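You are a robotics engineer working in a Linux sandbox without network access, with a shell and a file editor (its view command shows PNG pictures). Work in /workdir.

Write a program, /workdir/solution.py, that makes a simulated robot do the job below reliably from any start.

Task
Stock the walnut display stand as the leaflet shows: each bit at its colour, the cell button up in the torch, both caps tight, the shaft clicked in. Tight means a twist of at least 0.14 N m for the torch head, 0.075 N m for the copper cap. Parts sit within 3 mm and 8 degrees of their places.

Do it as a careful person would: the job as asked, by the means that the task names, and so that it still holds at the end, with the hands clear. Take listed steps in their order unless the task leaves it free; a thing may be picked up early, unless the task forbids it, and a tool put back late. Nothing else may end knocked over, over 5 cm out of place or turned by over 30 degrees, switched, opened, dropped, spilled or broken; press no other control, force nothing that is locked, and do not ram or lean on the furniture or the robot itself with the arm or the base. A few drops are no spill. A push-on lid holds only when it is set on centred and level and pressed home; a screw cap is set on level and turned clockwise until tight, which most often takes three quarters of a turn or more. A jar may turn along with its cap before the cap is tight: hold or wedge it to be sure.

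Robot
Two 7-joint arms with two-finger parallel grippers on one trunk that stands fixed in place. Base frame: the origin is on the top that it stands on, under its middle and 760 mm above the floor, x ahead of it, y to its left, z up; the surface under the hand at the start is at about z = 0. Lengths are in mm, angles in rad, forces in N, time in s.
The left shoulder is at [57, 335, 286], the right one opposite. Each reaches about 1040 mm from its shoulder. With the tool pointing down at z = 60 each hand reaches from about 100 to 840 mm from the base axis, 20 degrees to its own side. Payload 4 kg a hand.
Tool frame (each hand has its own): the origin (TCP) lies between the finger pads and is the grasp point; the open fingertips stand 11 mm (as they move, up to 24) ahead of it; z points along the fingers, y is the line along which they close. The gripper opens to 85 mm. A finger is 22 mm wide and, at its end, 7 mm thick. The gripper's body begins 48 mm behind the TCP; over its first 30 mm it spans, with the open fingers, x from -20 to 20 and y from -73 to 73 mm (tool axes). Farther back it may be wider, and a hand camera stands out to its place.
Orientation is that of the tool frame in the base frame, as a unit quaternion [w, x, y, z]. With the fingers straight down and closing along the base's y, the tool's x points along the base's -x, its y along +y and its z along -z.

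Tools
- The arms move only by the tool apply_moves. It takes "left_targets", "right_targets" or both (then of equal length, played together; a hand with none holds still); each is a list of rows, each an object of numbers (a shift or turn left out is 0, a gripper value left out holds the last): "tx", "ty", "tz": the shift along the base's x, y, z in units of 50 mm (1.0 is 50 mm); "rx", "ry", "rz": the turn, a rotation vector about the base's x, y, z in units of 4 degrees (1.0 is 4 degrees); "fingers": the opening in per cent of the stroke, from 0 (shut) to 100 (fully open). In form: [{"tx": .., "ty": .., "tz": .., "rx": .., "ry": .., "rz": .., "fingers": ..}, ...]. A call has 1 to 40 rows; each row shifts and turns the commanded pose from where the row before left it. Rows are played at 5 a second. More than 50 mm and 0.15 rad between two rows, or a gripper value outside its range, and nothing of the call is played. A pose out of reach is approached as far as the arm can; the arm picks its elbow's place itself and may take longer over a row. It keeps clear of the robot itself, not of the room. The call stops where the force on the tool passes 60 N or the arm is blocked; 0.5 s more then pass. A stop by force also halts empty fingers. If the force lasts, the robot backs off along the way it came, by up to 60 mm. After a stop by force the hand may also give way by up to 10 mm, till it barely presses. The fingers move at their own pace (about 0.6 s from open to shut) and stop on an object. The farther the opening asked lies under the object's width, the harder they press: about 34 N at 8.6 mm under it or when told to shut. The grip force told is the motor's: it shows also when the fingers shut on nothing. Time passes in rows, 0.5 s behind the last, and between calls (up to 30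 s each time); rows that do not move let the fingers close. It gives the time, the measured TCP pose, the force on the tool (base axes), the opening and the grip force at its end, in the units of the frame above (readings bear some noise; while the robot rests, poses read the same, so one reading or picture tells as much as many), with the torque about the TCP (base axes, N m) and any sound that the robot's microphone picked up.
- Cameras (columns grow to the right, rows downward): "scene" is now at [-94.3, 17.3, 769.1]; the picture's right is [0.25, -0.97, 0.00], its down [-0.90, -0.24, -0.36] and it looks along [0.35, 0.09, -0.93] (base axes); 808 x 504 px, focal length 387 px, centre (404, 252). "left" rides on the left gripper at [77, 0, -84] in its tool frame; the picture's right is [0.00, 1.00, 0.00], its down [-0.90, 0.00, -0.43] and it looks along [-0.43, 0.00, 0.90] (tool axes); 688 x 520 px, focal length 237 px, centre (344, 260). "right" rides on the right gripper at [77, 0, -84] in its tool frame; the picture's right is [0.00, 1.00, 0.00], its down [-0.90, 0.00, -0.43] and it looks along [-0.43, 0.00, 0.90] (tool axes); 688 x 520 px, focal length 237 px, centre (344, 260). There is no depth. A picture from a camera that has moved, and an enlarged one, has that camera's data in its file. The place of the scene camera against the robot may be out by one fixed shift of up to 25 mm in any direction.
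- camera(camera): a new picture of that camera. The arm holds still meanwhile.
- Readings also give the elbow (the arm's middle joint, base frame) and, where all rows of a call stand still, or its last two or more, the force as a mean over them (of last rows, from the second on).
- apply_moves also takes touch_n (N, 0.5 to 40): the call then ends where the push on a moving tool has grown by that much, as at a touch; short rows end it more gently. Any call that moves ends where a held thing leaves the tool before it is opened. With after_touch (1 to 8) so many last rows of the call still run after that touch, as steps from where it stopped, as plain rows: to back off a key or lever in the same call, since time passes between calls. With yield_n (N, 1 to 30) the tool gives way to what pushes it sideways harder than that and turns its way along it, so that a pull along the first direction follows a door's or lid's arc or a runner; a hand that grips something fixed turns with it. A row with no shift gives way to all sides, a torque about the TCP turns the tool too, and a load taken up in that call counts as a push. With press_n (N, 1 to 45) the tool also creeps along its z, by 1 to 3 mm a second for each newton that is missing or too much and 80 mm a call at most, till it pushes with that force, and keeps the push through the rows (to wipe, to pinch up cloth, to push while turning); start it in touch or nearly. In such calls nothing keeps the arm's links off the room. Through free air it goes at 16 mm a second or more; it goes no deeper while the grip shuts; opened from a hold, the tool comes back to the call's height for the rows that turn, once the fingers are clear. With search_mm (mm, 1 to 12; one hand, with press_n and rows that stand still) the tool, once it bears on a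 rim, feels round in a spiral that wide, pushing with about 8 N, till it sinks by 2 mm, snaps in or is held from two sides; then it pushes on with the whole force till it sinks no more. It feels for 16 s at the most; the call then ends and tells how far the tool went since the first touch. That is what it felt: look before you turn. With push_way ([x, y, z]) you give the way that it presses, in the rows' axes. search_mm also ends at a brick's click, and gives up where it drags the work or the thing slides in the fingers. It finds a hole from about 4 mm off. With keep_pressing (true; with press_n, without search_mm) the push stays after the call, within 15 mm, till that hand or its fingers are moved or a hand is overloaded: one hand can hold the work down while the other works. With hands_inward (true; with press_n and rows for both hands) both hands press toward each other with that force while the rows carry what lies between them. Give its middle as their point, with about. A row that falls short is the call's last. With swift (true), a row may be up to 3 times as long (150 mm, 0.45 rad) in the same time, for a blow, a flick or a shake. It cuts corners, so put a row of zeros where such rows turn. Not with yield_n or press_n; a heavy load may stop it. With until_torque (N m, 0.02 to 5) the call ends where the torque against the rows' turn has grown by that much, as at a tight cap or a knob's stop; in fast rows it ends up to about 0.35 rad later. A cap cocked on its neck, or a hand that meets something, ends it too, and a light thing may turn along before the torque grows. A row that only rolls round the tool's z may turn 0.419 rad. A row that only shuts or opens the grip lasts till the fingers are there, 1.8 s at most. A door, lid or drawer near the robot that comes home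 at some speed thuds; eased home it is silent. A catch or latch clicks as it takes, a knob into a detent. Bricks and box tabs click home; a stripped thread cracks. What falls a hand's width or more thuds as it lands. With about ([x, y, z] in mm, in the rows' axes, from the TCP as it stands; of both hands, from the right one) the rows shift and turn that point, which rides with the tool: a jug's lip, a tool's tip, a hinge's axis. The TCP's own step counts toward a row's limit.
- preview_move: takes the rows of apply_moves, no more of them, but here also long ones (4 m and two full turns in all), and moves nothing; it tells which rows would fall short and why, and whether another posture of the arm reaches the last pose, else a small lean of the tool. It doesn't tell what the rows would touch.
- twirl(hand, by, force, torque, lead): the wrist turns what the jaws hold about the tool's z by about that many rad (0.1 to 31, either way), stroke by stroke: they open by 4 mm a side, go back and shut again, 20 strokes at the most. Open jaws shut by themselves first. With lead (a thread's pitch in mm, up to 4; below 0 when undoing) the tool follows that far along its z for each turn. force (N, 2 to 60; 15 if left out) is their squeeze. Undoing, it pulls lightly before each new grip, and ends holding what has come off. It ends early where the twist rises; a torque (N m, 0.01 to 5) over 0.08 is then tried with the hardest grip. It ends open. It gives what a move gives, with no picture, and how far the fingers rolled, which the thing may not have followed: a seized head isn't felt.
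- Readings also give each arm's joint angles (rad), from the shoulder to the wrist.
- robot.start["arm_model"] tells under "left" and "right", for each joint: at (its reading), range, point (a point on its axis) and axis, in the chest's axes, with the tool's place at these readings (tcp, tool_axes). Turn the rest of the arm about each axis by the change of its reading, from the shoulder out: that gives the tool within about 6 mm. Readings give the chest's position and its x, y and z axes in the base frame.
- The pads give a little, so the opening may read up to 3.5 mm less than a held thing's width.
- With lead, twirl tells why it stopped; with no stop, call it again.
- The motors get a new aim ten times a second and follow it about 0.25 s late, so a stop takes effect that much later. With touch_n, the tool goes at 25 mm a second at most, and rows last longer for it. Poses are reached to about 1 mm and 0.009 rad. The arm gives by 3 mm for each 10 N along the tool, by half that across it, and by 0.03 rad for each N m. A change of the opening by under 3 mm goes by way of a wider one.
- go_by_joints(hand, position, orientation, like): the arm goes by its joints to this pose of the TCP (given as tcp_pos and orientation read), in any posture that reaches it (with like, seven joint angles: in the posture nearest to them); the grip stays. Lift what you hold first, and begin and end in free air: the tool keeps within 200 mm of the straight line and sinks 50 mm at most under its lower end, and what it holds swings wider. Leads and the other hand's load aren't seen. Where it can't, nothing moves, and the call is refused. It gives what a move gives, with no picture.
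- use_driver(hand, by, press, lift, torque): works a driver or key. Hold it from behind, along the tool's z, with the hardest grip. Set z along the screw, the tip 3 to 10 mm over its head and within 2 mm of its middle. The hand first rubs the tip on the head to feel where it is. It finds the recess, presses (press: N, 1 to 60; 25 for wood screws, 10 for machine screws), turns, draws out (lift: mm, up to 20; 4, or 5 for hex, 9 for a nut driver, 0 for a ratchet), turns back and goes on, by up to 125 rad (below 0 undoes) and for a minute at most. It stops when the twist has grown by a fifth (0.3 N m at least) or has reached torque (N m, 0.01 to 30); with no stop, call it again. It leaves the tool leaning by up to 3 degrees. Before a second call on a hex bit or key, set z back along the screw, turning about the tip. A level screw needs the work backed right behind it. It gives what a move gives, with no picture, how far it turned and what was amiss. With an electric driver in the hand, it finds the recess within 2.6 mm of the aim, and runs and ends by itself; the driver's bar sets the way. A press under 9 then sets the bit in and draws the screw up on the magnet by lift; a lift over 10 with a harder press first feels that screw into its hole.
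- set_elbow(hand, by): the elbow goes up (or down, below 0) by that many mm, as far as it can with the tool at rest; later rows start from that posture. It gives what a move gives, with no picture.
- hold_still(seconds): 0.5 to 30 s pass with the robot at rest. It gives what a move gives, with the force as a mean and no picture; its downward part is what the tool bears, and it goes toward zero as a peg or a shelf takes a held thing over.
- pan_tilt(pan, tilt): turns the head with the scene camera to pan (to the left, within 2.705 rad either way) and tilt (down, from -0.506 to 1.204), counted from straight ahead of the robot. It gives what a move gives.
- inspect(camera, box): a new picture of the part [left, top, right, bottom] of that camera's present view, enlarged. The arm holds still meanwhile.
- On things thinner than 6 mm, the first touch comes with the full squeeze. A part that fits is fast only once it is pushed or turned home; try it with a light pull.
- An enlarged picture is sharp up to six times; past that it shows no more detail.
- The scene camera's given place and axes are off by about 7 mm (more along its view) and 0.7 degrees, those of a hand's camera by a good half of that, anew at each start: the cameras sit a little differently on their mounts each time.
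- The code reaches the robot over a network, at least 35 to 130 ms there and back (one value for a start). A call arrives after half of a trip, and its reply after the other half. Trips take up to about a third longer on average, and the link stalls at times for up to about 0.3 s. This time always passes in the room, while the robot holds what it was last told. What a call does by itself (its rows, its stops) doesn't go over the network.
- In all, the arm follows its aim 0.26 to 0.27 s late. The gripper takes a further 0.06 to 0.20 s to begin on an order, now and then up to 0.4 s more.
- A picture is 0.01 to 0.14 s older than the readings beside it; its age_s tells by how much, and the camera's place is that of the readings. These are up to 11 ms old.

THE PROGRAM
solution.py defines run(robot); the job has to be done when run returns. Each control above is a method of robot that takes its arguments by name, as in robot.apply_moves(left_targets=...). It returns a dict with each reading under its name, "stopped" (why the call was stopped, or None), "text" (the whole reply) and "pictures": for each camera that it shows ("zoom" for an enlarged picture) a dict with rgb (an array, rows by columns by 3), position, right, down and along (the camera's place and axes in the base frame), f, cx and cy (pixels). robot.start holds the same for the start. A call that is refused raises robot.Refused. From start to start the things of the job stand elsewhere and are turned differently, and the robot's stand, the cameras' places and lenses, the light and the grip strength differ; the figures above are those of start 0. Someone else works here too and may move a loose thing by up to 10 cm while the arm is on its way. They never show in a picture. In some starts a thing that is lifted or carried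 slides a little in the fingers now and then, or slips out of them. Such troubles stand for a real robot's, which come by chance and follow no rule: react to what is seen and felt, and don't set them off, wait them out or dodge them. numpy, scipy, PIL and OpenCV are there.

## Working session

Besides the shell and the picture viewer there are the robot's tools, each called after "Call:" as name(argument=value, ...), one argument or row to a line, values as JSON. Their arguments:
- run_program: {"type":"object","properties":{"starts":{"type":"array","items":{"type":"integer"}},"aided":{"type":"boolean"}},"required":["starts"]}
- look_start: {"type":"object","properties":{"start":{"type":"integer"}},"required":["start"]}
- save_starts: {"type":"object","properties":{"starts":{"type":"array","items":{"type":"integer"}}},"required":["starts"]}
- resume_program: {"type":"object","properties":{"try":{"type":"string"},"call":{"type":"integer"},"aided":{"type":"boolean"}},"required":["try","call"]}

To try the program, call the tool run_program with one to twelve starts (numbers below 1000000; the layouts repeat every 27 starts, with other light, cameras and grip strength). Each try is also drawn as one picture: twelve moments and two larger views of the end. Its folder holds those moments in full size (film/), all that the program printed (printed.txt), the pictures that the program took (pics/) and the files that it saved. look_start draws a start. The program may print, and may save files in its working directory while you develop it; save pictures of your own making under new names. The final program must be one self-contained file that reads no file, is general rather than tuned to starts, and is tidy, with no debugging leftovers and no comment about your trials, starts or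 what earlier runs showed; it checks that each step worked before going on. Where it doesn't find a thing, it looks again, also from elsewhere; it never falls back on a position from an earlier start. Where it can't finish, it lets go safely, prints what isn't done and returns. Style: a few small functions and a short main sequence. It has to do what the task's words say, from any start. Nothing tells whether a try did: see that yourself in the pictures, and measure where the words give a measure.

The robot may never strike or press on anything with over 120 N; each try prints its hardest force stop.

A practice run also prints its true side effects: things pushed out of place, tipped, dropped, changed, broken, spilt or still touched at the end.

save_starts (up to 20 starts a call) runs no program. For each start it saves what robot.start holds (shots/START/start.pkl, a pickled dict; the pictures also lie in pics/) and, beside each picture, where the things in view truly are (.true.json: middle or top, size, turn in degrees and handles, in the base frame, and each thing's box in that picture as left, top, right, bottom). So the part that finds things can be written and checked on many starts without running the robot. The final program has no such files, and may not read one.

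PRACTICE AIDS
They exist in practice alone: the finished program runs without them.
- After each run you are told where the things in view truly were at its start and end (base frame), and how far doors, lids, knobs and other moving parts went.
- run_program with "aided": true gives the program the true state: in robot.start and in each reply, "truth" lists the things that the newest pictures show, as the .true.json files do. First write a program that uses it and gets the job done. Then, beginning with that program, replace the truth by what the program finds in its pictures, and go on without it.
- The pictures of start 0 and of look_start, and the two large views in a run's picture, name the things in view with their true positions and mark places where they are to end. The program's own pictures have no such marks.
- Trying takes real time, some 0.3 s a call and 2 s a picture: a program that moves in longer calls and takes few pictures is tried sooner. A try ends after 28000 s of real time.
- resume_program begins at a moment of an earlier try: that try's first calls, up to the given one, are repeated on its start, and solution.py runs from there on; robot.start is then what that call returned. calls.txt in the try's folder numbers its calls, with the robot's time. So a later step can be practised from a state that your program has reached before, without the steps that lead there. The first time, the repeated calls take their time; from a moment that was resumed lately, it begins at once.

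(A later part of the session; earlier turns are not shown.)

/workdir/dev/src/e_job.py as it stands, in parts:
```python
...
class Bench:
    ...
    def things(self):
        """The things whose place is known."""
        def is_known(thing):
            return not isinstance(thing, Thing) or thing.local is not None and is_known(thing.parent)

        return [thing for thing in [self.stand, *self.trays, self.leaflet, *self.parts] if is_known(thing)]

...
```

Call:
run_program(
  starts=[27,29,30,31,32,33,35,43,47,48,49,37],
)

```text
start 27: the program ran to its end; ended at 746 s after 370 calls; force stops 0; side effects: none; picture: runs/017_start27/film.png
truly, at the start (base frame, mm): walnut display stand middle [248.0, 17.0, 16.0], turned -93.0 degrees; torch barrel middle [329.0, -155.0, 41.0], turned -90.0 degrees; driver handle middle [313.0, 297.0, 44.0], turned -80.0 degrees; copper capsule middle [247.0, -290.0, 26.0], turned 109.0 degrees; pocket pen middle [315.0, -227.0, 65.0], turned -90.0 degrees; mini pry bar middle [335.0, -255.0, 55.0], turned -90.0 degrees; purple cell middle [477.0, -236.0, 33.0], turned 121.0 degrees; bit rail middle [198.0, 244.0, 27.0], turned -80.0 degrees; long red bit middle [238.0, 251.0, 30.0], turned -80.0 degrees; long orange bit middle [283.0, 217.0, 30.0], turned -80.0 degrees; long yellow bit middle [268.0, 299.0, 30.0], turned -80.0 degrees; long green bit middle [231.0, 293.0, 30.0], turned -80.0 degrees; long blue bit middle [275.0, 258.0, 30.0], turned -80.0 degrees; long white bit middle [245.0, 210.0, 30.0], turned -80.0 degrees; brass compass middle [217.0, -171.0, 28.0], turned -90.0 degrees; brass token middle [215.0, -242.0, 23.0], turned -90.0 degrees
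truly, at the end (base frame, mm): walnut display stand middle [248.0, 17.0, 16.0], turned -93.0 degrees; torch barrel middle [281.0, 117.0, 46.0], turned -95.0 degrees; driver handle middle [278.0, 66.0, 49.0], turned -153.0 degrees; copper capsule middle [276.0, 15.0, 36.0], turned -158.0 degrees; pocket pen middle [273.0, -33.0, 70.0], turned -93.0 degrees; mini pry bar middle [271.0, -84.0, 60.0], turned -93.0 degrees; purple cell middle [281.0, 118.0, 48.0], turned 169.0 degrees; bit rail middle [223.0, 73.0, 34.0], turned -93.0 degrees; long red bit middle [228.0, 125.0, 54.0], turned -93.0 degrees; long orange bit middle [228.0, 104.0, 54.0], turned 132.0 degrees; long yellow bit middle [226.0, 83.0, 54.0], turned 132.0 degrees; long green bit middle [226.0, 62.0, 54.0], turned -153.0 degrees; long blue bit middle [224.0, 41.0, 54.0], turned -153.0 degrees; long white bit middle [223.0, 20.0, 54.0], turned -153.0 degrees; brass compass middle [218.0, -30.0, 35.0], turned -93.0 degrees; brass token middle [215.0, -86.0, 40.0], turned -93.0 degrees
746s The stand is stocked.

start 29: the program ran to its end; ended at 757 s after 373 calls; force stops 0; side effects: none; picture: runs/017_start29/film.png
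truly, at the start (base frame, mm): walnut display stand middle [211.0, 44.0, 16.0], turned -51.0 degrees; torch barrel middle [329.0, -155.0, 41.0], turned -90.0 degrees; driver handle middle [397.0, 307.0, 39.0], turned 92.0 degrees; copper capsule middle [467.0, -270.0, 26.0], turned 179.0 degrees; pocket pen middle [315.0, -227.0, 65.0], turned -90.0 degrees; mini pry bar middle [335.0, -255.0, 55.0], turned -90.0 degrees; purple cell middle [471.0, -192.0, 33.0], turned -8.0 degrees; bit rail middle [210.0, 275.0, 27.0], turned -90.0 degrees; long red bit middle [251.0, 275.0, 30.0], turned -90.0 degrees; long orange bit middle [289.0, 233.0, 30.0], turned -90.0 degrees; long yellow bit middle [289.0, 317.0, 30.0], turned -90.0 degrees; long green bit middle [251.0, 317.0, 30.0], turned -90.0 degrees; long blue bit middle [289.0, 275.0, 30.0], turned -90.0 degrees; long white bit middle [251.0, 233.0, 30.0], turned -90.0 degrees; brass compass middle [217.0, -171.0, 28.0], turned -90.0 degrees; brass token middle [215.0, -242.0, 23.0], turned -90.0 degrees
truly, at the end (base frame, mm): walnut display stand middle [211.0, 44.0, 16.0], turned -51.0 degrees; torch barrel middle [168.0, 140.0, 46.0], turned -114.0 degrees; driver handle middle [201.0, 100.0, 49.0], turned -51.0 degrees; copper capsule middle [232.0, 61.0, 36.0], turned -174.0 degrees; pocket pen middle [263.0, 24.0, 70.0], turned -96.0 degrees; mini pry bar middle [295.0, -17.0, 60.0], turned -51.0 degrees; bit rail middle [156.0, 68.0, 34.0], turned -51.0 degrees; long red bit middle [124.0, 110.0, 54.0], turned -66.0 degrees; long orange bit middle [137.0, 94.0, 54.0], turned -96.0 degrees; long yellow bit middle [151.0, 78.0, 54.0], turned 174.0 degrees; long green bit middle [164.0, 62.0, 54.0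], turned -124.0 degrees; long blue bit middle [177.0, 45.0, 54.0], turned -111.0 degrees; long white bit middle [191.0, 29.0, 54.0], turned -111.0 degrees; brass compass middle [220.0, -10.0, 35.0], turned -51.0 degrees; brass token middle [255.0, -55.0, 40.0], turned -51.0 degrees; torch head middle [168.0, 140.0, 89.0], turned -69.0 degrees
757s The stand is stocked.

start 30: the program ran to its end; ended at 270 s after 149 calls; force stops 0; side effects: none; picture: runs/017_start30/film.png
truly, at the start (base frame, mm): walnut display stand middle [186.0, -81.0, 16.0], turned -95.0 degrees; torch barrel middle [307.0, -58.0, 36.0], turned -167.0 degrees; driver handle middle [372.0, 197.0, 11.0], turned 51.0 degrees; copper capsule middle [185.0, -390.0, 26.0], turned -118.0 degrees; pocket pen middle [315.0, -327.0, 65.0], turned -90.0 degrees; mini pry bar middle [335.0, -355.0, 55.0], turned -90.0 degrees; purple cell middle [408.0, -303.0, 33.0], turned -98.0 degrees; bit rail middle [197.0, 145.0, 27.0], turned -82.0 degrees; long red bit middle [237.0, 150.0, 30.0], turned -82.0 degrees; long orange bit middle [280.0, 114.0, 30.0], turned -82.0 degrees; long yellow bit middle [269.0, 197.0, 30.0], turned -82.0 degrees; long green bit middle [232.0, 192.0, 30.0], turned -82.0 degrees; long blue bit middle [275.0, 155.0, 30.0], turned -82.0 degrees; long white bit middle [243.0, 109.0, 30.0], turned -82.0 degrees; brass compass middle [217.0, -271.0, 28.0], turned -90.0 degrees; brass token middle [215.0, -342.0, 23.0], turned -90.0 degrees
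truly, at the end (base frame, mm): walnut display stand middle [186.0, -81.0, 16.0], turned -95.0 degrees; torch barrel middle [223.0, 18.0, 46.0], turned -155.0 degrees; driver handle middle [364.0, 223.0, 11.0], turned -152.0 degrees; copper capsule middle [187.0, -388.0, 26.0], turned -115.0 degrees; pocket pen middle [315.0, -327.0, 65.0], turned -90.0 degrees; mini pry bar middle [335.0, -355.0, 55.0], turned -90.0 degrees; purple cell middle [408.0, -303.0, 33.0], turned -98.0 degrees; bit rail middle [197.0, 145.0, 27.0], turned -82.0 degrees; long red bit middle [237.0, 150.0, 30.0], turned -82.0 degrees; long orange bit middle [280.0, 114.0, 30.0], turned -82.0 degrees; long yellow bit middle [269.0, 197.0, 30.0], turned -82.0 degrees; long green bit middle [232.0, 192.0, 30.0], turned -82.0 degrees; long blue bit middle [275.0, 155.0, 30.0], turned -82.0 degrees; long white bit middle [243.0, 109.0, 30.0], turned -82.0 degrees; brass compass middle [217.0, -271.0, 28.0], turned -90.0 degrees; brass token middle [215.0, -342.0, 23.0], turned -90.0 degrees
122s driver handle: the driver handle is not where it was
158s driver handle: the fingers missed the driver handle
161s driver handle: the driver handle is not where it was
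217s driver handle: the driver handle does not go in
253s driver handle: the driver handle does not go in
270s driver handle: the driver handle slipped out of the fingers
270s copper capsule: no hand can take the copper capsule to its place
.py", line 1500, in run
    else: _run(rr); todo = None
          ~~~~^^^^
  File "solution.py", line 1405, in run
    stock(bench, part)
    ~~~~~^^^^^^^^^^^^^
  File "solution.py", line 1449, in g
    try: r = f(*a, **k)
             ~^^^^^^^^^
  File "solution.py", line 1395, in stock
    print(f"{part.name}: {mishap}")
    ~~~~~^^^^^^^^^^^^^^^^^^^^^^^^^^
  File "solution.py", line 1485, in print
    if _S['bad'] >= _CFG.get('maxbad', 99): raise RuntimeError('too many mishaps')
                                            ^^^^^^^^^^^^^^^^^^^^^^^^^^^^^^^^^^^^^^
RuntimeError: too many mishaps

start 31: the program ran to its end; ended at 697 s after 408 calls; force stops 0; side effects: none; picture: runs/017_start31/film.png
truly, at the start (base frame, mm): walnut display stand middle [249.0, -80.0, 16.0], turned -86.0 degrees; torch barrel middle [398.0, -318.0, 36.0], turned 71.0 degrees; copper capsule middle [356.0, -389.0, 26.0], turned -178.0 degrees; pocket pen middle [315.0, -327.0, 65.0], turned -90.0 degrees; mini pry bar middle [335.0, -355.0, 55.0], turned -90.0 degrees; purple cell middle [331.0, -295.0, 38.0], turned -90.0 degrees; bit rail middle [186.0, 164.0, 27.0], turned -84.0 degrees; long red bit middle [227.0, 168.0, 30.0], turned -84.0 degrees; long orange bit middle [269.0, 130.0, 30.0], turned -84.0 degrees; long yellow bit middle [260.0, 214.0, 30.0], turned -84.0 degrees; long green bit middle [223.0, 210.0, 30.0], turned -84.0 degrees; long blue bit middle [264.0, 172.0, 30.0], turned -84.0 degrees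; long white bit middle [231.0, 126.0, 30.0], turned -84.0 degrees; brass compass middle [217.0, -271.0, 28.0], turned -90.0 degrees; brass token middle [215.0, -342.0, 23.0], turned -90.0 degrees; torch head middle [273.0, -259.0, 34.0], turned -90.0 degrees
truly, at the end (base frame, mm): walnut display stand middle [249.0, -80.0, 16.0], turned -86.0 degrees; torch barrel middle [269.0, 24.0, 46.0], turned 95.0 degrees; driver handle middle [274.0, -28.0, 49.0], turned 33.0 degrees; copper capsule middle [277.0, -78.0, 36.0], turned -90.0 degrees; pocket pen middle [280.0, -125.0, 70.0], turned -56.0 degrees; mini pry bar middle [285.0, -177.0, 60.0], turned -86.0 degrees; purple cell middle [269.0, 24.0, 48.0], turned -64.0 degrees; bit rail middle [218.0, -27.0, 34.0], turned -86.0 degrees; long red bit middle [217.0, 25.0, 54.0], turned -86.0 degrees; long orange bit middle [219.0, 5.0, 54.0], turned -86.0 degrees; long yellow bit middle [220.0, -17.0, 54.0], turned -161.0 degrees; long green bit middle [221.0, -37.0, 54.0], turned -146.0 degrees; long blue bit middle [223.0, -59.0, 54.0], turned -146.0 degrees; long white bit middle [224.0, -79.0, 54.0], turned -86.0 degrees; brass compass middle [226.0, -129.0, 35.0], turned -86.0 degrees; brass token middle [229.0, -185.0, 40.0], turned -85.0 degrees
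349s torch head: the fingers missed the torch head
359s torch head: the fingers missed the torch head
371s torch head: the fingers missed the torch head
390s torch head: the fingers missed the torch head
405s torch head: the fingers missed the torch head
430s torch head: the fingers missed the torch head
697s Not done: torch head
Traceback (most recent call last):
  File "solution.py", line 1500, in run
    else: _run(rr); todo = None
          ~~~~^^^^
  File "solution.py", line 1411, in run
    print("Not done: " + ", ".join(undone) if undone else "The stand is stocked.")
    ~~~~~^^^^^^^^^^^^^^^^^^^^^^^^^^^^^^^^^^^^^^^^^^^^^^^^^^^^^^^^^^^^^^^^^^^^^^^^^
  File "solution.py", line 1485, in print
    if _S['bad'] >= _CFG.get('maxbad', 99): raise RuntimeError('too many mishaps')
                                            ^^^^^^^^^^^^^^^^^^^^^^^^^^^^^^^^^^^^^^
RuntimeError: too many mishaps

start 32: the program ran to its end; ended at 771 s after 392 calls; force stops 0; side effects: none; picture: runs/017_start32/film.png
truly, at the start (base frame, mm): walnut display stand middle [195.0, -11.0, 16.0], turned 118.0 degrees; torch barrel middle [338.0, 121.0, 36.0], turned -64.0 degrees; driver handle middle [375.0, 262.0, 39.0], turned -124.0 degrees; copper capsule middle [449.0, -319.0, 26.0], turned -72.0 degrees; pocket pen middle [314.0, -276.0, 65.0], turned -89.0 degrees; mini pry bar middle [335.0, -304.0, 55.0], turned -89.0 degrees; purple cell middle [389.0, -252.0, 33.0], turned 162.0 degrees; bit rail middle [203.0, 226.0, 27.0], turned -87.0 degrees; long red bit middle [244.0, 228.0, 30.0], turned -87.0 degrees; long orange bit middle [284.0, 188.0, 30.0], turned -87.0 degrees; long yellow bit middle [280.0, 272.0, 30.0], turned -87.0 degrees;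 long green bit middle [242.0, 270.0, 30.0], turned -87.0 degrees; long blue bit middle [282.0, 230.0, 30.0], turned -87.0 degrees; long white bit middle [246.0, 186.0, 30.0], turned -87.0 degrees; brass compass middle [215.0, -222.0, 28.0], turned -89.0 degrees; brass token middle [214.0, -292.0, 23.0], turned -89.0 degrees
truly, at the end (base frame, mm): walnut display stand middle [195.0, -11.0, 16.0], turned 118.0 degrees; torch barrel middle [219.0, -114.0, 46.0], turned -64.0 degrees; driver handle middle [194.0, -68.0, 49.0], turned 179.0 degrees; copper capsule middle [170.0, -24.0, 36.0], turned -5.0 degrees; pocket pen middle [147.0, 18.0, 70.0], turned -31.0 degrees; mini pry bar middle [122.0, 63.0, 60.0], turned 119.0 degrees; purple cell middle [219.0, -114.0, 48.0], turned -78.0 degrees; bit rail middle [244.0, -45.0, 34.0], turned 118.0 degrees; long red bit middle [267.0, -93.0, 54.0], turned -91.0 degrees; long orange bit middle [257.0, -74.0, 54.0], turned -122.0 degrees; long yellow bit middle [246.0, -56.0, 54.0], turned -107.0 degrees; long green bit middle [236.0, -38.0, 54.0], turned 43.0 degrees; long blue bit middle [226.0, -19.0, 54.0], turned -62.0 degrees; long white bit middle [216.0, 0.0, 54.0], turned -62.0 degrees; brass compass middle [196.0, 45.0, 35.0], turned 118.0 degrees; brass token middle [170.0, 94.0, 40.0], turned 118.0 degrees
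771s The stand is stocked.

start 33: the program ran to its end; ended at 301 s after 145 calls; force stops 0; side effects: none; picture: runs/017_start33/film.png
truly, at the start (base frame, mm): walnut display stand middle [260.0, 78.0, 16.0], turned -99.0 degrees; torch barrel middle [400.0, -178.0, 36.0], turned -88.0 degrees; driver handle middle [498.0, 349.0, 39.0], turned -54.0 degrees; copper capsule middle [156.0, -191.0, 9.0], turned -114.0 degrees; pocket pen middle [315.0, -177.0, 65.0], turned -90.0 degrees; mini pry bar middle [335.0, -205.0, 55.0], turned -89.0 degrees; purple cell middle [433.0, -137.0, 33.0], turned 6.0 degrees; bit rail middle [188.0, 307.0, 27.0], turned -89.0 degrees; long red bit middle [229.0, 307.0, 30.0], turned -89.0 degrees; long orange bit middle [268.0, 266.0, 30.0], turned -89.0 degrees; long yellow bit middle [266.0, 350.0, 30.0], turned -89.0 degrees; long green bit middle [228.0, 349.0, 30.0], turned -89.0 degrees; long blue bit middle [267.0, 308.0, 30.0], turned -89.0 degrees; long white bit middle [230.0, 265.0, 30.0], turned -89.0 degrees; brass compass middle [217.0, -121.0, 28.0], turned -90.0 degrees; brass token middle [215.0, -191.0, 23.0], turned -90.0 degrees
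truly, at the end (base frame, mm): walnut display stand middle [260.0, 78.0, 16.0], turned -99.0 degrees; torch barrel middle [303.0, 174.0, 46.0], turned -99.0 degrees; driver handle middle [498.0, 349.0, 39.0], turned -54.0 degrees; copper capsule middle [156.0, -191.0, 9.0], turned -114.0 degrees; pocket pen middle [315.0, -177.0, 65.0], turned -90.0 degrees; mini pry bar middle [335.0, -205.0, 55.0], turned -89.0 degrees; purple cell middle [433.0, -137.0, 33.0], turned 6.0 degrees; bit rail middle [188.0, 307.0, 27.0], turned -89.0 degrees; long red bit middle [229.0, 307.0, 30.0], turned -89.0 degrees; long orange bit middle [268.0, 266.0, 30.0], turned -89.0 degrees; long yellow bit middle [266.0, 350.0, 30.0], turned -89.0 degrees; long green bit middle [228.0, 349.0, 30.0], turned -89.0 degrees; long blue bit middle [267.0, 308.0, 30.0], turned -89.0 degrees; long white bit middle [230.0, 265.0, 30.0], turned -89.0 degrees; brass compass middle [217.0, -121.0, 28.0], turned -90.0 degrees; brass token middle [215.0, -191.0, 23.0], turned -90.0 degrees
166s driver handle: the driver handle is not where it was
202s driver handle: the driver handle is not where it was
224s driver handle: the driver handle is not where it was
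246s driver handle: the driver handle is not where it was
271s driver handle: the driver handle is not where it was
292s driver handle: the driver handle is not where it was
301s copper capsule: the copper capsule is not where it was
.py", line 1500, in run
    else: _run(rr); todo = None
          ~~~~^^^^
  File "solution.py", line 1405, in run
    stock(bench, part)
    ~~~~~^^^^^^^^^^^^^
  File "solution.py", line 1449, in g
    try: r = f(*a, **k)
             ~^^^^^^^^^
  File "solution.py", line 1395, in stock
    print(f"{part.name}: {mishap}")
    ~~~~~^^^^^^^^^^^^^^^^^^^^^^^^^^
  File "solution.py", line 1485, in print
    if _S['bad'] >= _CFG.get('maxbad', 99): raise RuntimeError('too many mishaps')
                                            ^^^^^^^^^^^^^^^^^^^^^^^^^^^^^^^^^^^^^^
RuntimeError: too many mishaps

start 35: the program ran to its end; ended at 748 s after 391 calls; force stops 0; side effects: none; picture: runs/017_start35/film.png
truly, at the start (base frame, mm): walnut display stand middle [250.0, 46.0, 16.0], turned -95.0 degrees; torch barrel middle [329.0, -155.0, 41.0], turned -90.0 degrees; driver handle middle [352.0, 72.0, 39.0], turned 0.0 degrees; copper capsule middle [253.0, -290.0, 26.0], turned 71.0 degrees; pocket pen middle [315.0, -227.0, 65.0], turned -90.0 degrees; mini pry bar middle [335.0, -255.0, 55.0], turned -90.0 degrees; purple cell middle [371.0, -195.0, 33.0], turned 134.0 degrees; bit rail middle [195.0, 273.0, 27.0], turned -88.0 degrees; long red bit middle [236.0, 275.0, 30.0], turned -88.0 degrees; long orange bit middle [275.0, 234.0, 30.0], turned -88.0 degrees; long yellow bit middle [272.0, 318.0, 30.0], turned -88.0 degrees; long green bit middle [234.0, 317.0, 30.0], turned -88.0 degrees; long blue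 bit middle [274.0, 276.0, 30.0], turned -88.0 degrees; long white bit middle [237.0, 233.0, 30.0], turned -88.0 degrees; brass compass middle [217.0, -171.0, 28.0], turned -90.0 degrees; brass token middle [215.0, -242.0, 23.0], turned -90.0 degrees
truly, at the end (base frame, mm): walnut display stand middle [250.0, 46.0, 16.0], turned -95.0 degrees; torch barrel middle [287.0, 146.0, 46.0], turned -98.0 degrees; driver handle middle [282.0, 94.0, 49.0], turned -95.0 degrees; copper capsule middle [278.0, 44.0, 36.0], turned 20.0 degrees; pocket pen middle [274.0, -4.0, 70.0], turned -95.0 degrees; mini pry bar middle [270.0, -55.0, 60.0], turned -95.0 degrees; purple cell middle [287.0, 146.0, 48.0], turned 162.0 degrees; bit rail middle [228.0, 103.0, 34.0], turned -95.0 degrees; long red bit middle [234.0, 155.0, 54.0], turned -80.0 degrees; long orange bit middle [233.0, 135.0, 54.0], turned -79.0 degrees; long yellow bit middle [231.0, 113.0, 54.0], turned -170.0 degrees; long green bit middle [229.0, 92.0, 54.0], turned -155.0 degrees; long blue bit middle [227.0, 72.0, 54.0], turned -155.0 degrees; long white bit middle [225.0, 51.0, 54.0], turned -155.0 degrees; brass compass middle [220.0, 1.0, 35.0], turned -95.0 degrees; brass token middle [215.0, -55.0, 40.0], turned -95.0 degrees
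748s The stand is stocked.

start 43: the program ran to its end; ended at 352 s after 172 calls; force stops 0; side effects: none; picture: runs/017_start43/film.png
truly, at the start (base frame, mm): walnut display stand middle [231.0, 23.0, 16.0], turned -92.0 degrees; torch barrel middle [279.0, -155.0, 41.0], turned -90.0 degrees; driver handle middle [409.0, 295.0, 39.0], turned -13.0 degrees; pocket pen middle [265.0, -227.0, 65.0], turned -90.0 degrees; mini pry bar middle [285.0, -255.0, 55.0], turned -90.0 degrees; purple cell middle [443.0, -214.0, 33.0], turned 72.0 degrees; bit rail middle [160.0, 261.0, 27.0], turned -90.0 degrees; long red bit middle [201.0, 261.0, 30.0], turned -90.0 degrees; long orange bit middle [239.0, 219.0, 30.0], turned -90.0 degrees; long yellow bit middle [239.0, 303.0, 30.0], turned -90.0 degrees; long green bit middle [201.0, 303.0, 30.0], turned -90.0 degrees; long blue bit middle [239.0, 261.0, 30.0], turned -90.0 degrees; long white bit middle [201.0, 219.0, 30.0], turned -90.0 degrees; brass compass middle [167.0, -171.0, 28.0], turned -90.0 degrees; torch head middle [223.0, -159.0, 34.0], turned -90.0 degrees; extension shaft middle [283.0, 231.0, 36.0], turned -90.0 degrees
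truly, at the end (base frame, mm): walnut display stand middle [231.0, 23.0, 16.0], turned -92.0 degrees; torch barrel middle [263.0, 125.0, 46.0], turned -92.0 degrees; driver handle middle [409.0, 295.0, 39.0], turned -13.0 degrees; copper capsule middle [260.0, 72.0, 36.0], turned -104.0 degrees; pocket pen middle [265.0, -227.0, 65.0], turned -90.0 degrees; mini pry bar middle [285.0, -255.0, 55.0], turned -90.0 degrees; purple cell middle [417.0, -206.0, 9.0], turned 1.0 degrees; bit rail middle [160.0, 261.0, 27.0], turned -90.0 degrees; long red bit middle [201.0, 261.0, 30.0], turned -90.0 degrees; long orange bit middle [239.0, 219.0, 30.0], turned -90.0 degrees; long yellow bit middle [239.0, 303.0, 30.0], turned -90.0 degrees; long green bit middle [201.0, 303.0, 30.0], turned -90.0 degrees; long blue bit middle [239.0, 261.0, 30.0], turned -90.0 degrees; long white bit middle [201.0, 219.0, 30.0], turned -90.0 degrees; brass compass middle [167.0, -171.0, 28.0], turned -90.0 degrees; brass token middle [165.0, -242.0, 23.0], turned -90.0 degrees
177s copper capsule: the copper capsule is not where it was
202s copper capsule: the copper capsule is not where it was
250s copper capsule: the fingers missed the copper capsule
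301s copper capsule: the fingers missed the copper capsule
322s copper capsule: the fingers missed the copper capsule
340s copper capsule: the fingers missed the copper capsule
352s cell: the cell slipped out of the fingers
.py", line 1500, in run
    else: _run(rr); todo = None
          ~~~~^^^^
  File "solution.py", line 1405, in run
    stock(bench, part)
    ~~~~~^^^^^^^^^^^^^
  File "solution.py", line 1449, in g
    try: r = f(*a, **k)
             ~^^^^^^^^^
  File "solution.py", line 1395, in stock
    print(f"{part.name}: {mishap}")
    ~~~~~^^^^^^^^^^^^^^^^^^^^^^^^^^
  File "solution.py", line 1485, in print
    if _S['bad'] >= _CFG.get('maxbad', 99): raise RuntimeError('too many mishaps')
                                            ^^^^^^^^^^^^^^^^^^^^^^^^^^^^^^^^^^^^^^
RuntimeError: too many mishaps

start 47: the program ran to its end; ended at 393 s after 178 calls; force stops 0; side effects: coin was pushed out of place; torch was pushed out of place; keys was pushed out of place; wallet was pushed out of place; watch was pushed out of place; picture: runs/017_start47/film.png
truly, at the start (base frame, mm): walnut display stand middle [194.0, 151.0, 16.0], turned -92.0 degrees; torch barrel middle [279.0, -55.0, 41.0], turned -90.0 degrees; driver handle middle [283.0, 407.0, 44.0], turned -90.0 degrees; copper capsule middle [135.0, -231.0, 26.0], turned -170.0 degrees; pocket pen middle [265.0, -127.0, 65.0], turned -90.0 degrees; mini pry bar middle [285.0, -155.0, 55.0], turned -90.0 degrees; purple cell middle [388.0, -109.0, 33.0], turned 11.0 degrees; bit rail middle [160.0, 375.0, 27.0], turned -90.0 degrees; long red bit middle [201.0, 375.0, 30.0], turned -90.0 degrees; long orange bit middle [239.0, 333.0, 30.0], turned -90.0 degrees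; long yellow bit middle [239.0, 417.0, 30.0], turned -90.0 degrees; long green bit middle [201.0, 417.0, 30.0], turned -90.0 degrees; long blue bit middle [239.0, 375.0, 30.0], turned -90.0 degrees; long white bit middle [201.0, 333.0, 30.0], turned -90.0 degrees; brass compass middle [167.0, -71.0, 28.0], turned -90.0 degrees; brass token middle [165.0, -142.0, 23.0], turned -90.0 degrees
truly, at the end (base frame, mm): walnut display stand middle [202.0, 153.0, 16.0], turned -96.0 degrees; torch barrel middle [241.0, 252.0, 46.0], turned -98.0 degrees; driver handle middle [236.0, 200.0, 49.0], turned -156.0 degrees; copper capsule middle [135.0, -231.0, 26.0], turned -170.0 degrees; pocket pen middle [265.0, -127.0, 65.0], turned -90.0 degrees; mini pry bar middle [285.0, -155.0, 55.0], turned -90.0 degrees; bit rail middle [160.0, 375.0, 27.0], turned -90.0 degrees; long red bit middle [201.0, 375.0, 30.0], turned -90.0 degrees; long orange bit middle [239.0, 333.0, 30.0], turned -90.0 degrees; long yellow bit middle [239.0, 417.0, 30.0], turned -90.0 degrees; long green bit middle [201.0, 417.0, 30.0], turned -90.0 degrees; long blue bit middle [239.0, 375.0, 30.0], turned -90.0 degrees; long white bit middle [201.0, 333.0, 30.0], turned -90.0 degrees; brass compass middle [167.0, -71.0, 28.0], turned -90.0 degrees; brass token middle [165.0, -142.0, 23.0], turned -90.0 degrees; torch head middle [241.0, 252.0, 89.0], turned 20.0 degrees
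161s copper capsule: the left hand cannot get there
166s copper capsule: the left hand cannot get there
170s copper capsule: the left hand cannot get there
175s copper capsule: the left hand cannot get there
179s copper capsule: the left hand cannot get there
184s copper capsule: the left hand cannot get there
393s extension shaft: the stand is not where it was
.py", line 1500, in run
    else: _run(rr); todo = None
          ~~~~^^^^
  File "solution.py", line 1405, in run
    stock(bench, part)
    ~~~~~^^^^^^^^^^^^^
  File "solution.py", line 1449, in g
    try: r = f(*a, **k)
             ~^^^^^^^^^
  File "solution.py", line 1395, in stock
    print(f"{part.name}: {mishap}")
    ~~~~~^^^^^^^^^^^^^^^^^^^^^^^^^^
  File "solution.py", line 1485, in print
    if _S['bad'] >= _CFG.get('maxbad', 99): raise RuntimeError('too many mishaps')
                                            ^^^^^^^^^^^^^^^^^^^^^^^^^^^^^^^^^^^^^^
RuntimeError: too many mishaps

start 48: the program ran to its end; ended at 154 s after 64 calls; force stops 0; side effects: none; picture: runs/017_start48/film.png
truly, at the start (base frame, mm): walnut display stand middle [183.0, 34.0, 16.0], turned -69.0 degrees; torch barrel middle [279.0, -155.0, 41.0], turned -90.0 degrees; driver handle middle [324.0, 310.0, 39.0], turned -104.0 degrees; copper capsule middle [103.0, -270.0, 9.0], turned 100.0 degrees; pocket pen middle [265.0, -227.0, 65.0], turned -90.0 degrees; mini pry bar middle [285.0, -255.0, 55.0], turned -90.0 degrees; purple cell middle [452.0, -195.0, 33.0], turned 86.0 degrees; bit rail middle [150.0, 283.0, 27.0], turned -91.0 degrees; long red bit middle [191.0, 282.0, 30.0], turned -91.0 degrees; long orange bit middle [229.0, 240.0, 30.0], turned -91.0 degrees; long yellow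 bit middle [230.0, 324.0, 30.0], turned -91.0 degrees; long green bit middle [192.0, 324.0, 30.0], turned -91.0 degrees; long blue bit middle [229.0, 282.0, 30.0], turned -91.0 degrees; long white bit middle [191.0, 240.0, 30.0], turned -91.0 degrees; brass compass middle [167.0, -171.0, 28.0], turned -90.0 degrees; brass token middle [165.0, -242.0, 23.0], turned -90.0 degrees
truly, at the end (base frame, mm): walnut display stand middle [183.0, 34.0, 16.0], turned -69.0 degrees; torch barrel middle [173.0, 139.0, 46.0], turned -69.0 degrees; driver handle middle [324.0, 310.0, 39.0], turned -104.0 degrees; copper capsule middle [103.0, -270.0, 9.0], turned 100.0 degrees; pocket pen middle [265.0, -227.0, 65.0], turned -90.0 degrees; mini pry bar middle [285.0, -255.0, 55.0], turned -90.0 degrees; purple cell middle [452.0, -195.0, 33.0], turned 86.0 degrees; bit rail middle [150.0, 283.0, 27.0], turned -91.0 degrees; long red bit middle [191.0, 282.0, 30.0], turned -91.0 degrees; long orange bit middle [229.0, 240.0, 30.0], turned -91.0 degrees; long yellow bit middle [230.0, 324.0, 30.0], turned -91.0 degrees; long green bit middle [192.0, 324.0, 30.0], turned -91.0 degrees; long blue bit middle [229.0, 282.0, 30.0], turned -91.0 degrees; long white bit middle [191.0, 240.0, 30.0], turned -91.0 degrees; brass compass middle [166.0, -171.0, 28.0], turned -90.0 degrees; brass token middle [165.0, -242.0, 23.0], turned -90.0 degrees
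118s driver handle: no hand can take the driver handle to its place
118s driver handle: no hand can take the driver handle to its place
118s driver handle: no hand can take the driver handle to its place
118s driver handle: no hand can take the driver handle to its place
118s driver handle: no hand can take the driver handle to its place
118s driver handle: no hand can take the driver handle to its place
154s copper capsule: the copper capsule is not where it was
.py", line 1500, in run
    else: _run(rr); todo = None
          ~~~~^^^^
  File "solution.py", line 1405, in run
    stock(bench, part)
    ~~~~~^^^^^^^^^^^^^
  File "solution.py", line 1449, in g
    try: r = f(*a, **k)
             ~^^^^^^^^^
  File "solution.py", line 1395, in stock
    print(f"{part.name}: {mishap}")
    ~~~~~^^^^^^^^^^^^^^^^^^^^^^^^^^
  File "solution.py", line 1485, in print
    if _S['bad'] >= _CFG.get('maxbad', 99): raise RuntimeError('too many mishaps')
                                            ^^^^^^^^^^^^^^^^^^^^^^^^^^^^^^^^^^^^^^
RuntimeError: too many mishaps

start 49: the program ran to its end; ended at 891 s after 403 calls; force stops 0; side effects: none; picture: runs/017_start49/film.png
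truly, at the start (base frame, mm): walnut display stand middle [196.0, -147.0, 16.0], turned 151.0 degrees; torch barrel middle [329.0, -305.0, 41.0], turned -90.0 degrees; driver handle middle [272.0, 9.0, 39.0], turned -35.0 degrees; copper capsule middle [269.0, -401.0, 31.0], turned -90.0 degrees; pocket pen middle [315.0, -377.0, 65.0], turned -90.0 degrees; mini pry bar middle [335.0, -405.0, 55.0], turned -90.0 degrees; purple cell middle [412.0, -368.0, 33.0], turned -8.0 degrees; bit rail middle [207.0, 137.0, 27.0], turned -97.0 degrees; long red bit middle [248.0, 132.0, 30.0], turned -97.0 degrees; long orange bit middle [280.0, 85.0, 30.0], turned -97.0 degrees; long yellow bit middle [291.0, 169.0, 30.0], turned -97.0 degrees; long green bit middle [253.0, 174.0, 30.0], turned -97.0 degrees; long blue bit middle [286.0, 127.0, 30.0], turned -97.0 degrees; long white bit middle [243.0, 90.0, 30.0], turned -97.0 degrees; brass compass middle [217.0, -321.0, 28.0], turned -90.0 degrees; brass token middle [215.0, -392.0, 23.0], turned -90.0 degrees
truly, at the end (base frame, mm): walnut display stand middle [196.0, -147.0, 16.0], turned 151.0 degrees; torch barrel middle [272.0, -221.0, 46.0], turned -150.0 degrees; driver handle middle [227.0, -196.0, 49.0], turned -29.0 degrees; copper capsule middle [183.0, -172.0, 36.0], turned -29.0 degrees; pocket pen middle [141.0, -148.0, 70.0], turned 3.0 degrees; mini pry bar middle [95.0, -124.0, 60.0], turned 151.0 degrees; purple cell middle [272.0, -222.0, 48.0], turned 68.0 degrees; bit rail middle [257.0, -150.0, 34.0], turned 151.0 degrees; long red bit middle [302.0, -177.0, 54.0], turned -59.0 degrees; long orange bit middle [284.0, -167.0, 54.0], turned 136.0 degrees; long yellow bit middle [265.0, -157.0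, 54.0], turned 136.0 degrees; long green bit middle [246.0, -147.0, 54.0], turned 76.0 degrees; long blue bit middle [228.0, -136.0, 54.0], turned -89.0 degrees; long white bit middle [210.0, -126.0, 54.0], turned -89.0 degrees; brass compass middle [161.0, -373.0, 9.0], turned -126.0 degrees; brass token middle [118.0, -73.0, 40.0], turned 151.0 degrees
814s compass: the compass slipped out of the fingers
840s Not found: compass
891s Not done: compass

start 37: the program ran to its end; ended at 763 s after 376 calls; force stops 0; side effects: none; picture: runs/017_start37/film.png
truly, at the start (base frame, mm): walnut display stand middle [237.0, 39.0, 16.0], turned -82.0 degrees; torch barrel middle [348.0, -94.0, 36.0], turned 108.0 degrees; driver handle middle [440.0, 309.0, 39.0], turned 18.0 degrees; copper capsule middle [294.0, -288.0, 26.0], turned -146.0 degrees; pocket pen middle [315.0, -227.0, 65.0], turned -90.0 degrees; mini pry bar middle [335.0, -255.0, 55.0], turned -90.0 degrees; purple cell middle [331.0, -195.0, 38.0], turned -90.0 degrees; bit rail middle [210.0, 275.0, 27.0], turned -90.0 degrees; long red bit middle [251.0, 275.0, 30.0], turned -90.0 degrees; long orange bit middle [289.0, 233.0, 30.0], turned -90.0 degrees; long yellow bit middle [289.0, 317.0, 30.0], turned -90.0 degrees; long green bit middle [251.0, 317.0, 30.0], turned -90.0 degrees; long blue bit middle [289.0, 275.0, 30.0], turned -90.0 degrees; long white bit middle [251.0, 233.0, 30.0], turned -90.0 degrees; brass compass middle [217.0, -171.0, 28.0], turned -90.0 degrees; brass token middle [215.0, -242.0, 23.0], turned -90.0 degrees
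truly, at the end (base frame, mm): walnut display stand middle [237.0, 39.0, 16.0], turned -82.0 degrees; torch barrel middle [250.0, 143.0, 46.0], turned 94.0 degrees; driver handle middle [383.0, 305.0, 19.0], turned 60.0 degrees; pocket pen middle [272.0, -5.0, 70.0], turned -71.0 degrees; mini pry bar middle [279.0, -57.0, 60.0], turned -82.0 degrees; bit rail middle [203.0, 89.0, 34.0], turned -82.0 degrees; long orange bit middle [201.0, 120.0, 54.0], turned -143.0 degrees; long yellow bit middle [204.0, 99.0, 54.0], turned -142.0 degrees; long blue bit middle [210.0, 58.0, 54.0], turned -141.0 degrees; long white bit middle [213.0, 37.0, 54.0], turned -141.0 degrees; brass compass middle [218.0, -13.0, 35.0], turned -82.0 degrees; brass token middle [225.0, -68.0, 40.0], turned -82.0 degrees; torch head middle [250.0, 143.0, 89.0], turned -86.0 degrees; extension shaft middle [333.0, 244.0, 36.0], turned -90.0 degrees; screw test block middle [280.0, -550.0, 10.0], turned -84.0 degrees; tin lid middle [470.0, -550.0, 57.0], turned -90.0 degrees
154s driver handle: the driver handle slipped out of the fingers
185s driver handle: no hand can take the driver handle to its place
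185s driver handle: no hand can take the driver handle to its place
185s driver handle: no hand can take the driver handle to its place
185s driver handle: no hand can take the driver handle to its place
185s driver handle: no hand can take the driver handle to its place
763s Not done: driver handle, extension shaft
Traceback (most recent call last):
  File "solution.py", line 1500, in run
    else: _run(rr); todo = None
          ~~~~^^^^
  File "solution.py", line 1411, in run
    print("Not done: " + ", ".join(undone) if undone else "The stand is stocked.")
    ~~~~~^^^^^^^^^^^^^^^^^^^^^^^^^^^^^^^^^^^^^^^^^^^^^^^^^^^^^^^^^^^^^^^^^^^^^^^^^
  File "solution.py", line 1485, in print
    if _S['bad'] >= _CFG.get('maxbad', 99): raise RuntimeError('too many mishaps')
                                            ^^^^^^^^^^^^^^^^^^^^^^^^^^^^^^^^^^^^^^
RuntimeError: too many mishaps
```

```bash
cd /workdir/dev; mkdir -p bak; cp -r src bak/src017
for s in 37 43 49 30; do echo S$s; n=$(grep "slipped" ../runs/017_start$s/log.txt | head -1 | cut -c2-4); W=230 ./lg 017_start$s $((n-4)) $n | grep -v "support\|slide\|refit"; done; grep real ../runs/017_*/log.txt | sed 's/.*start//' | tr '\n' ' '
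```

```text
S37
[ 80 146.5] l 2 [441.2,311.8,109.5] F [0.3,0.4,-0.5] o 30.4 j7 -1.4 
[ 81 149.3] l 11 {'touch_n': 4} [441.1,312.0,54.5] F [-0.6,-0.3,0.2] o 30.4 j7 -1.5 
[ 82 150.6] l 1 [441.0,311.8,54.3] F [0.0,-0.2,0.0] o 21.0 j7 -1.5 
[ 83 151.8] l 3 [441.2,312.1,74.4] F [-1.0,0.7,-1.1] o 21.0 j7 -1.5 
[ 84 153.7] l 21 [436.0,308.1,245.9] F [0.0,0.7,-0.2] o 0.2 j7 -1.4 @ 7: the held thing left the tool
[ 84 153.7] PRINT driver handle: the driver handle slipped out of the fingers
RuntimeError: too many mishaps
S43
[168 345.5] r 4 [442.6,-213.2,94.0] F [-0.5,-1.0,-0.3] o 26.9 j7 -1.9 
[169 347.0] r 5 {'touch_n': 4} [443.5,-213.0,71.6] F [0.3,0.6,-0.2] o 26.9 j7 -1.9 
[170 348.0] r 1 [443.5,-212.8,71.6] F [0.2,-0.1,0.1] o 17.8 j7 -1.9 
[171 349.2] r 3 [442.9,-212.9,91.8] F [-1.2,0.5,-0.2] o 17.8 j7 -1.9 
[172 352.3] r 20 [348.7,-35.8,331.5] F [0.5,-0.3,-0.3] o 0.0 j7 -2.0 heard: thud | @ 13: the held thing left the tool
[172 352.3] PRINT cell: the cell slipped out of the fingers
[172 352.3] Traceback (most recent call last):
<run_path>.Mishap: the cell slipped out of the fingers
During handling of the above exception,another exception occurred:
RuntimeError: too many mishaps
[172 352.3] real 653 cpu 86
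S49
[357 806.1] l 4 [216.5,-321.5,61.8] F [0.1,-0.2,0.0] o 52.3 j7 -0.6 
[358 807.3] l 3 {'touch_n': 4} [215.7,-321.0,50.8] F [0.8,-0.2,0.3] o 52.3 j7 -0.6 
[359 809.1] l 1 [215.7,-320.9,50.9] F [-0.1,0.9,-0.6] o 43.8 j7 -0.6 
[360 810.3] l 3 [216.1,-321.3,71.1] F [-0.5,-0.3,-0.5] o 43.8 j7 -0.6 
[361 813.6] l 21 [186.0,-189.4,187.0] F [0.8,-0.7,0.3] o 0.0 j7 0.5 @ 14: the held thing left the tool
[361 813.6] PRINT compass: the compass slipped out of the fingers
S30
[144 263.6] l 5 [375.5,195.8,51.0] F [-0.1,-0.4,-0.4] o 33.6 j7 2.4 
[145 265.2] l 5 {'touch_n': 4} [375.4,194.6,26.1] F [-0.4,-0.1,-0.1] o 33.6 j7 2.4 
[146 266.4] l 1 [375.6,195.1,25.9] F [0.8,-0.4,0.2] o 24.3 j7 2.4 
[147 267.5] l 3 [374.6,196.6,46.2] F [0.0,0.4,-0.9] o 24.3 j7 2.4 
[148 269.9] l 11 [374.3,343.4,144.3] F [0.3,0.4,0.3] o 0.1 j7 2.6 heard: thud | @ 9: the held thing left the tool
[148 269.9] PRINT driver handle: the driver handle slipped out of the fingers
[148 269.9] ===== copper capsule
[148 269.9] best_plan None
[148 269.9] PRINT copper capsule: no hand can take the copper capsule to its place
[148 269.9] Traceback (most recent call last):
<run_path>.Mishap: no hand can take the copper capsule to its place
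During handling of the above exception,another exception occurred:
RuntimeError: too many mishaps
[148 269.9] real 576 cpu 78
27/log.txt:[369  746.0] real 1262 cpu 44 29/log.txt:[371  756.8] real 1313 cpu 43 30/log.txt:[148  269.9] real 576 cpu 78 31/log.txt:[406  697.0] real 1204 cpu 50 32/log.txt:[389  770.7] real 1386 cpu 48 33/log.txt:[144  301.2] real 574 cpu 49 35/log.txt:[388  748.4] real 1362 cpu 48 37/log.txt:[369  762.8] real 1440 cpu 160 43/log.txt:[172  352.3] real 653 cpu 86 47/log.txt:[178  392.7] real 677 cpu 28 48/log.txt:[ 64  153.5] real 458 cpu 148 49/log.txt:[401  891.4] real 1461 cpu 50 
```

```bash
cd /workdir/dev; echo S31; W=200 ./lg 017_start31 148 166 | grep -v "support\|slide"; echo S47; W=260 ./lg 017_start47 68 84 | grep -v "support\|slide"; grep -n "stopped in\|reach" ../runs/017_start47/log.txt | grep -v TOUCH | cut -c1-260 | tail -8
```

```text
S31
[148 338.8] r 5 [276.8,-77.6,154.1] F [-0.3,-0.6,-0.4] o 32.7 j7 -0.6 
[149 338.8] ===== torch head
[149 338.8] best_plan torch head right pick(276.8,-256.9,51.6 y-150.0 t15.0) put(271.8,26.8,111.0 y-130.3 t15.0) span 30.0
[152 341.8] r 6 [276.7,-257.2,125.3] F [0.9,-0.2,-0.1] o 58.6 j7 0.1 
[154 343.5] r 4 [276.7,-257.2,80.0] F [-0.6,-0.4,0.1] o 38.8 j7 0.1 
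[155 345.3] r 6 {'touch_n': 4} [276.3,-257.9,51.4] F [0.3,-0.7,0.6] o 38.8 j7 0.1 
[156 346.5] r 1 [276.3,-257.8,51.5] F [0.9,0.4,0.1] o 0.0 j7 0.1 
[157 347.6] r 1 [276.3,-257.8,51.4] F [-0.2,0.1,0.2] o 43.6 j7 0.1 
[158 349.2] r 5 [275.8,-256.8,126.0] F [-0.4,0.7,0.0] o 43.6 j7 0.1 
[158 349.2] PRINT torch head: the fingers missed the torch head
[158 349.2] best_plan torch head right pick(275.2,-255.7,51.6 y-120.0 t15.0) put(270.8,27.4,111.0 y-115.3 t15.0) span 30.0
[161 352.1] r 6 [275.6,-255.1,125.8] F [0.3,0.0,-0.8] o 59.6 j7 0.4 
[163 353.7] r 4 [275.4,-256.0,79.7] F [0.6,0.0,-0.1] o 39.6 j7 0.3 
[164 355.5] r 6 {'touch_n': 4} [275.4,-255.9,51.8] F [0.0,-0.3,0.1] o 39.6 j7 0.3 
[165 356.6] r 1 [275.4,-255.7,51.8] F [0.4,-0.1,-0.1] o 0.0 j7 0.3 
[166 357.8] r 1 [275.4,-255.7,51.8] F [0.0,-0.6,-0.5] o 42.8 j7 0.3 
RuntimeError: too many mishaps
S47
[ 68 146.2] l 4 [231.5,195.7,87.8] F [-0.1,0.0,0.2] o 20.7 j7 -0.6 
[ 69 148.9] l 11 {'touch_n': 5} [232.1,195.3,65.7] F [-0.1,0.5,0.2] o 20.7 j7 -0.6 @ 11: TOUCH
[ 70 150.1] l 3 {'touch_n': 10} [232.1,195.1,65.7] F [-1.0,0.1,0.8] o 20.7 j7 -0.6 @ 3: TOUCH
[ 70 150.1] insert driver handle True off [ 0.7 -0.19 2.71] depth 22
[ 71 151.1] l 1 [232.1,195.2,65.6] F [0.1,0.0,-0.3] o 30.0 j7 -0.6 
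[ 72 152.7] l 5 [232.5,195.6,134.6] F [-0.6,-0.3,1.0] o 30.0 j7 -0.5 
[ 73 152.7] ===== copper capsule
[ 73 152.7] best_plan copper capsule left pick(556.9,-3.0,26.0 y-93.5 t49.0) put(239.6,149.0,64.5 y-2.5 t41.0) span 19.6
[ 76 157.6] l 18 [555.8,-5.0,132.8] F [-8.4,-2.1,13.1] o 49.6 j7 -1.4 
[ 77 158.6] l 2 [557.4,-1.5,194.7] F [-0.3,-0.3,-0.7] o 49.5 j7 -1.4 
[ 78 159.9] l go_by 0 [556.3,-3.6,204.0] F [1.0,0.6,0.0] o 49.5 j7 -1.3 
[ 79 160.9] l 2 [556.0,-5.5,131.0] F [-8.0,-4.3,14.9] o 49.5 j7 -1.2 
[ 79 160.9] PRINT copper capsule: the left hand cannot get there
[ 79 160.9] best_plan copper capsule left pick(556.9,-3.0,26.0 y-93.5 t49.0) put(239.6,149.0,64.5 y-2.5 t41.0) span 19.6
[ 82 162.7] l 3 [556.5,-4.7,132.2] F [-13.2,-5.3,25.5] o 49.5 j7 -1.2 
[ 83 163.8] l 2 [556.8,0.0,189.7] F [0.0,0.5,0.8] o 49.5 j7 -1.2 
[ 84 164.8] l go_by 0 [556.2,-2.5,203.2] F [0.0,0.6,-0.4] o 49.5 j7 -1.3 
<run_path>.Mishap: the stand is not where it was
During handling of the above exception,another exception occurred:
RuntimeError: too many mishaps
```

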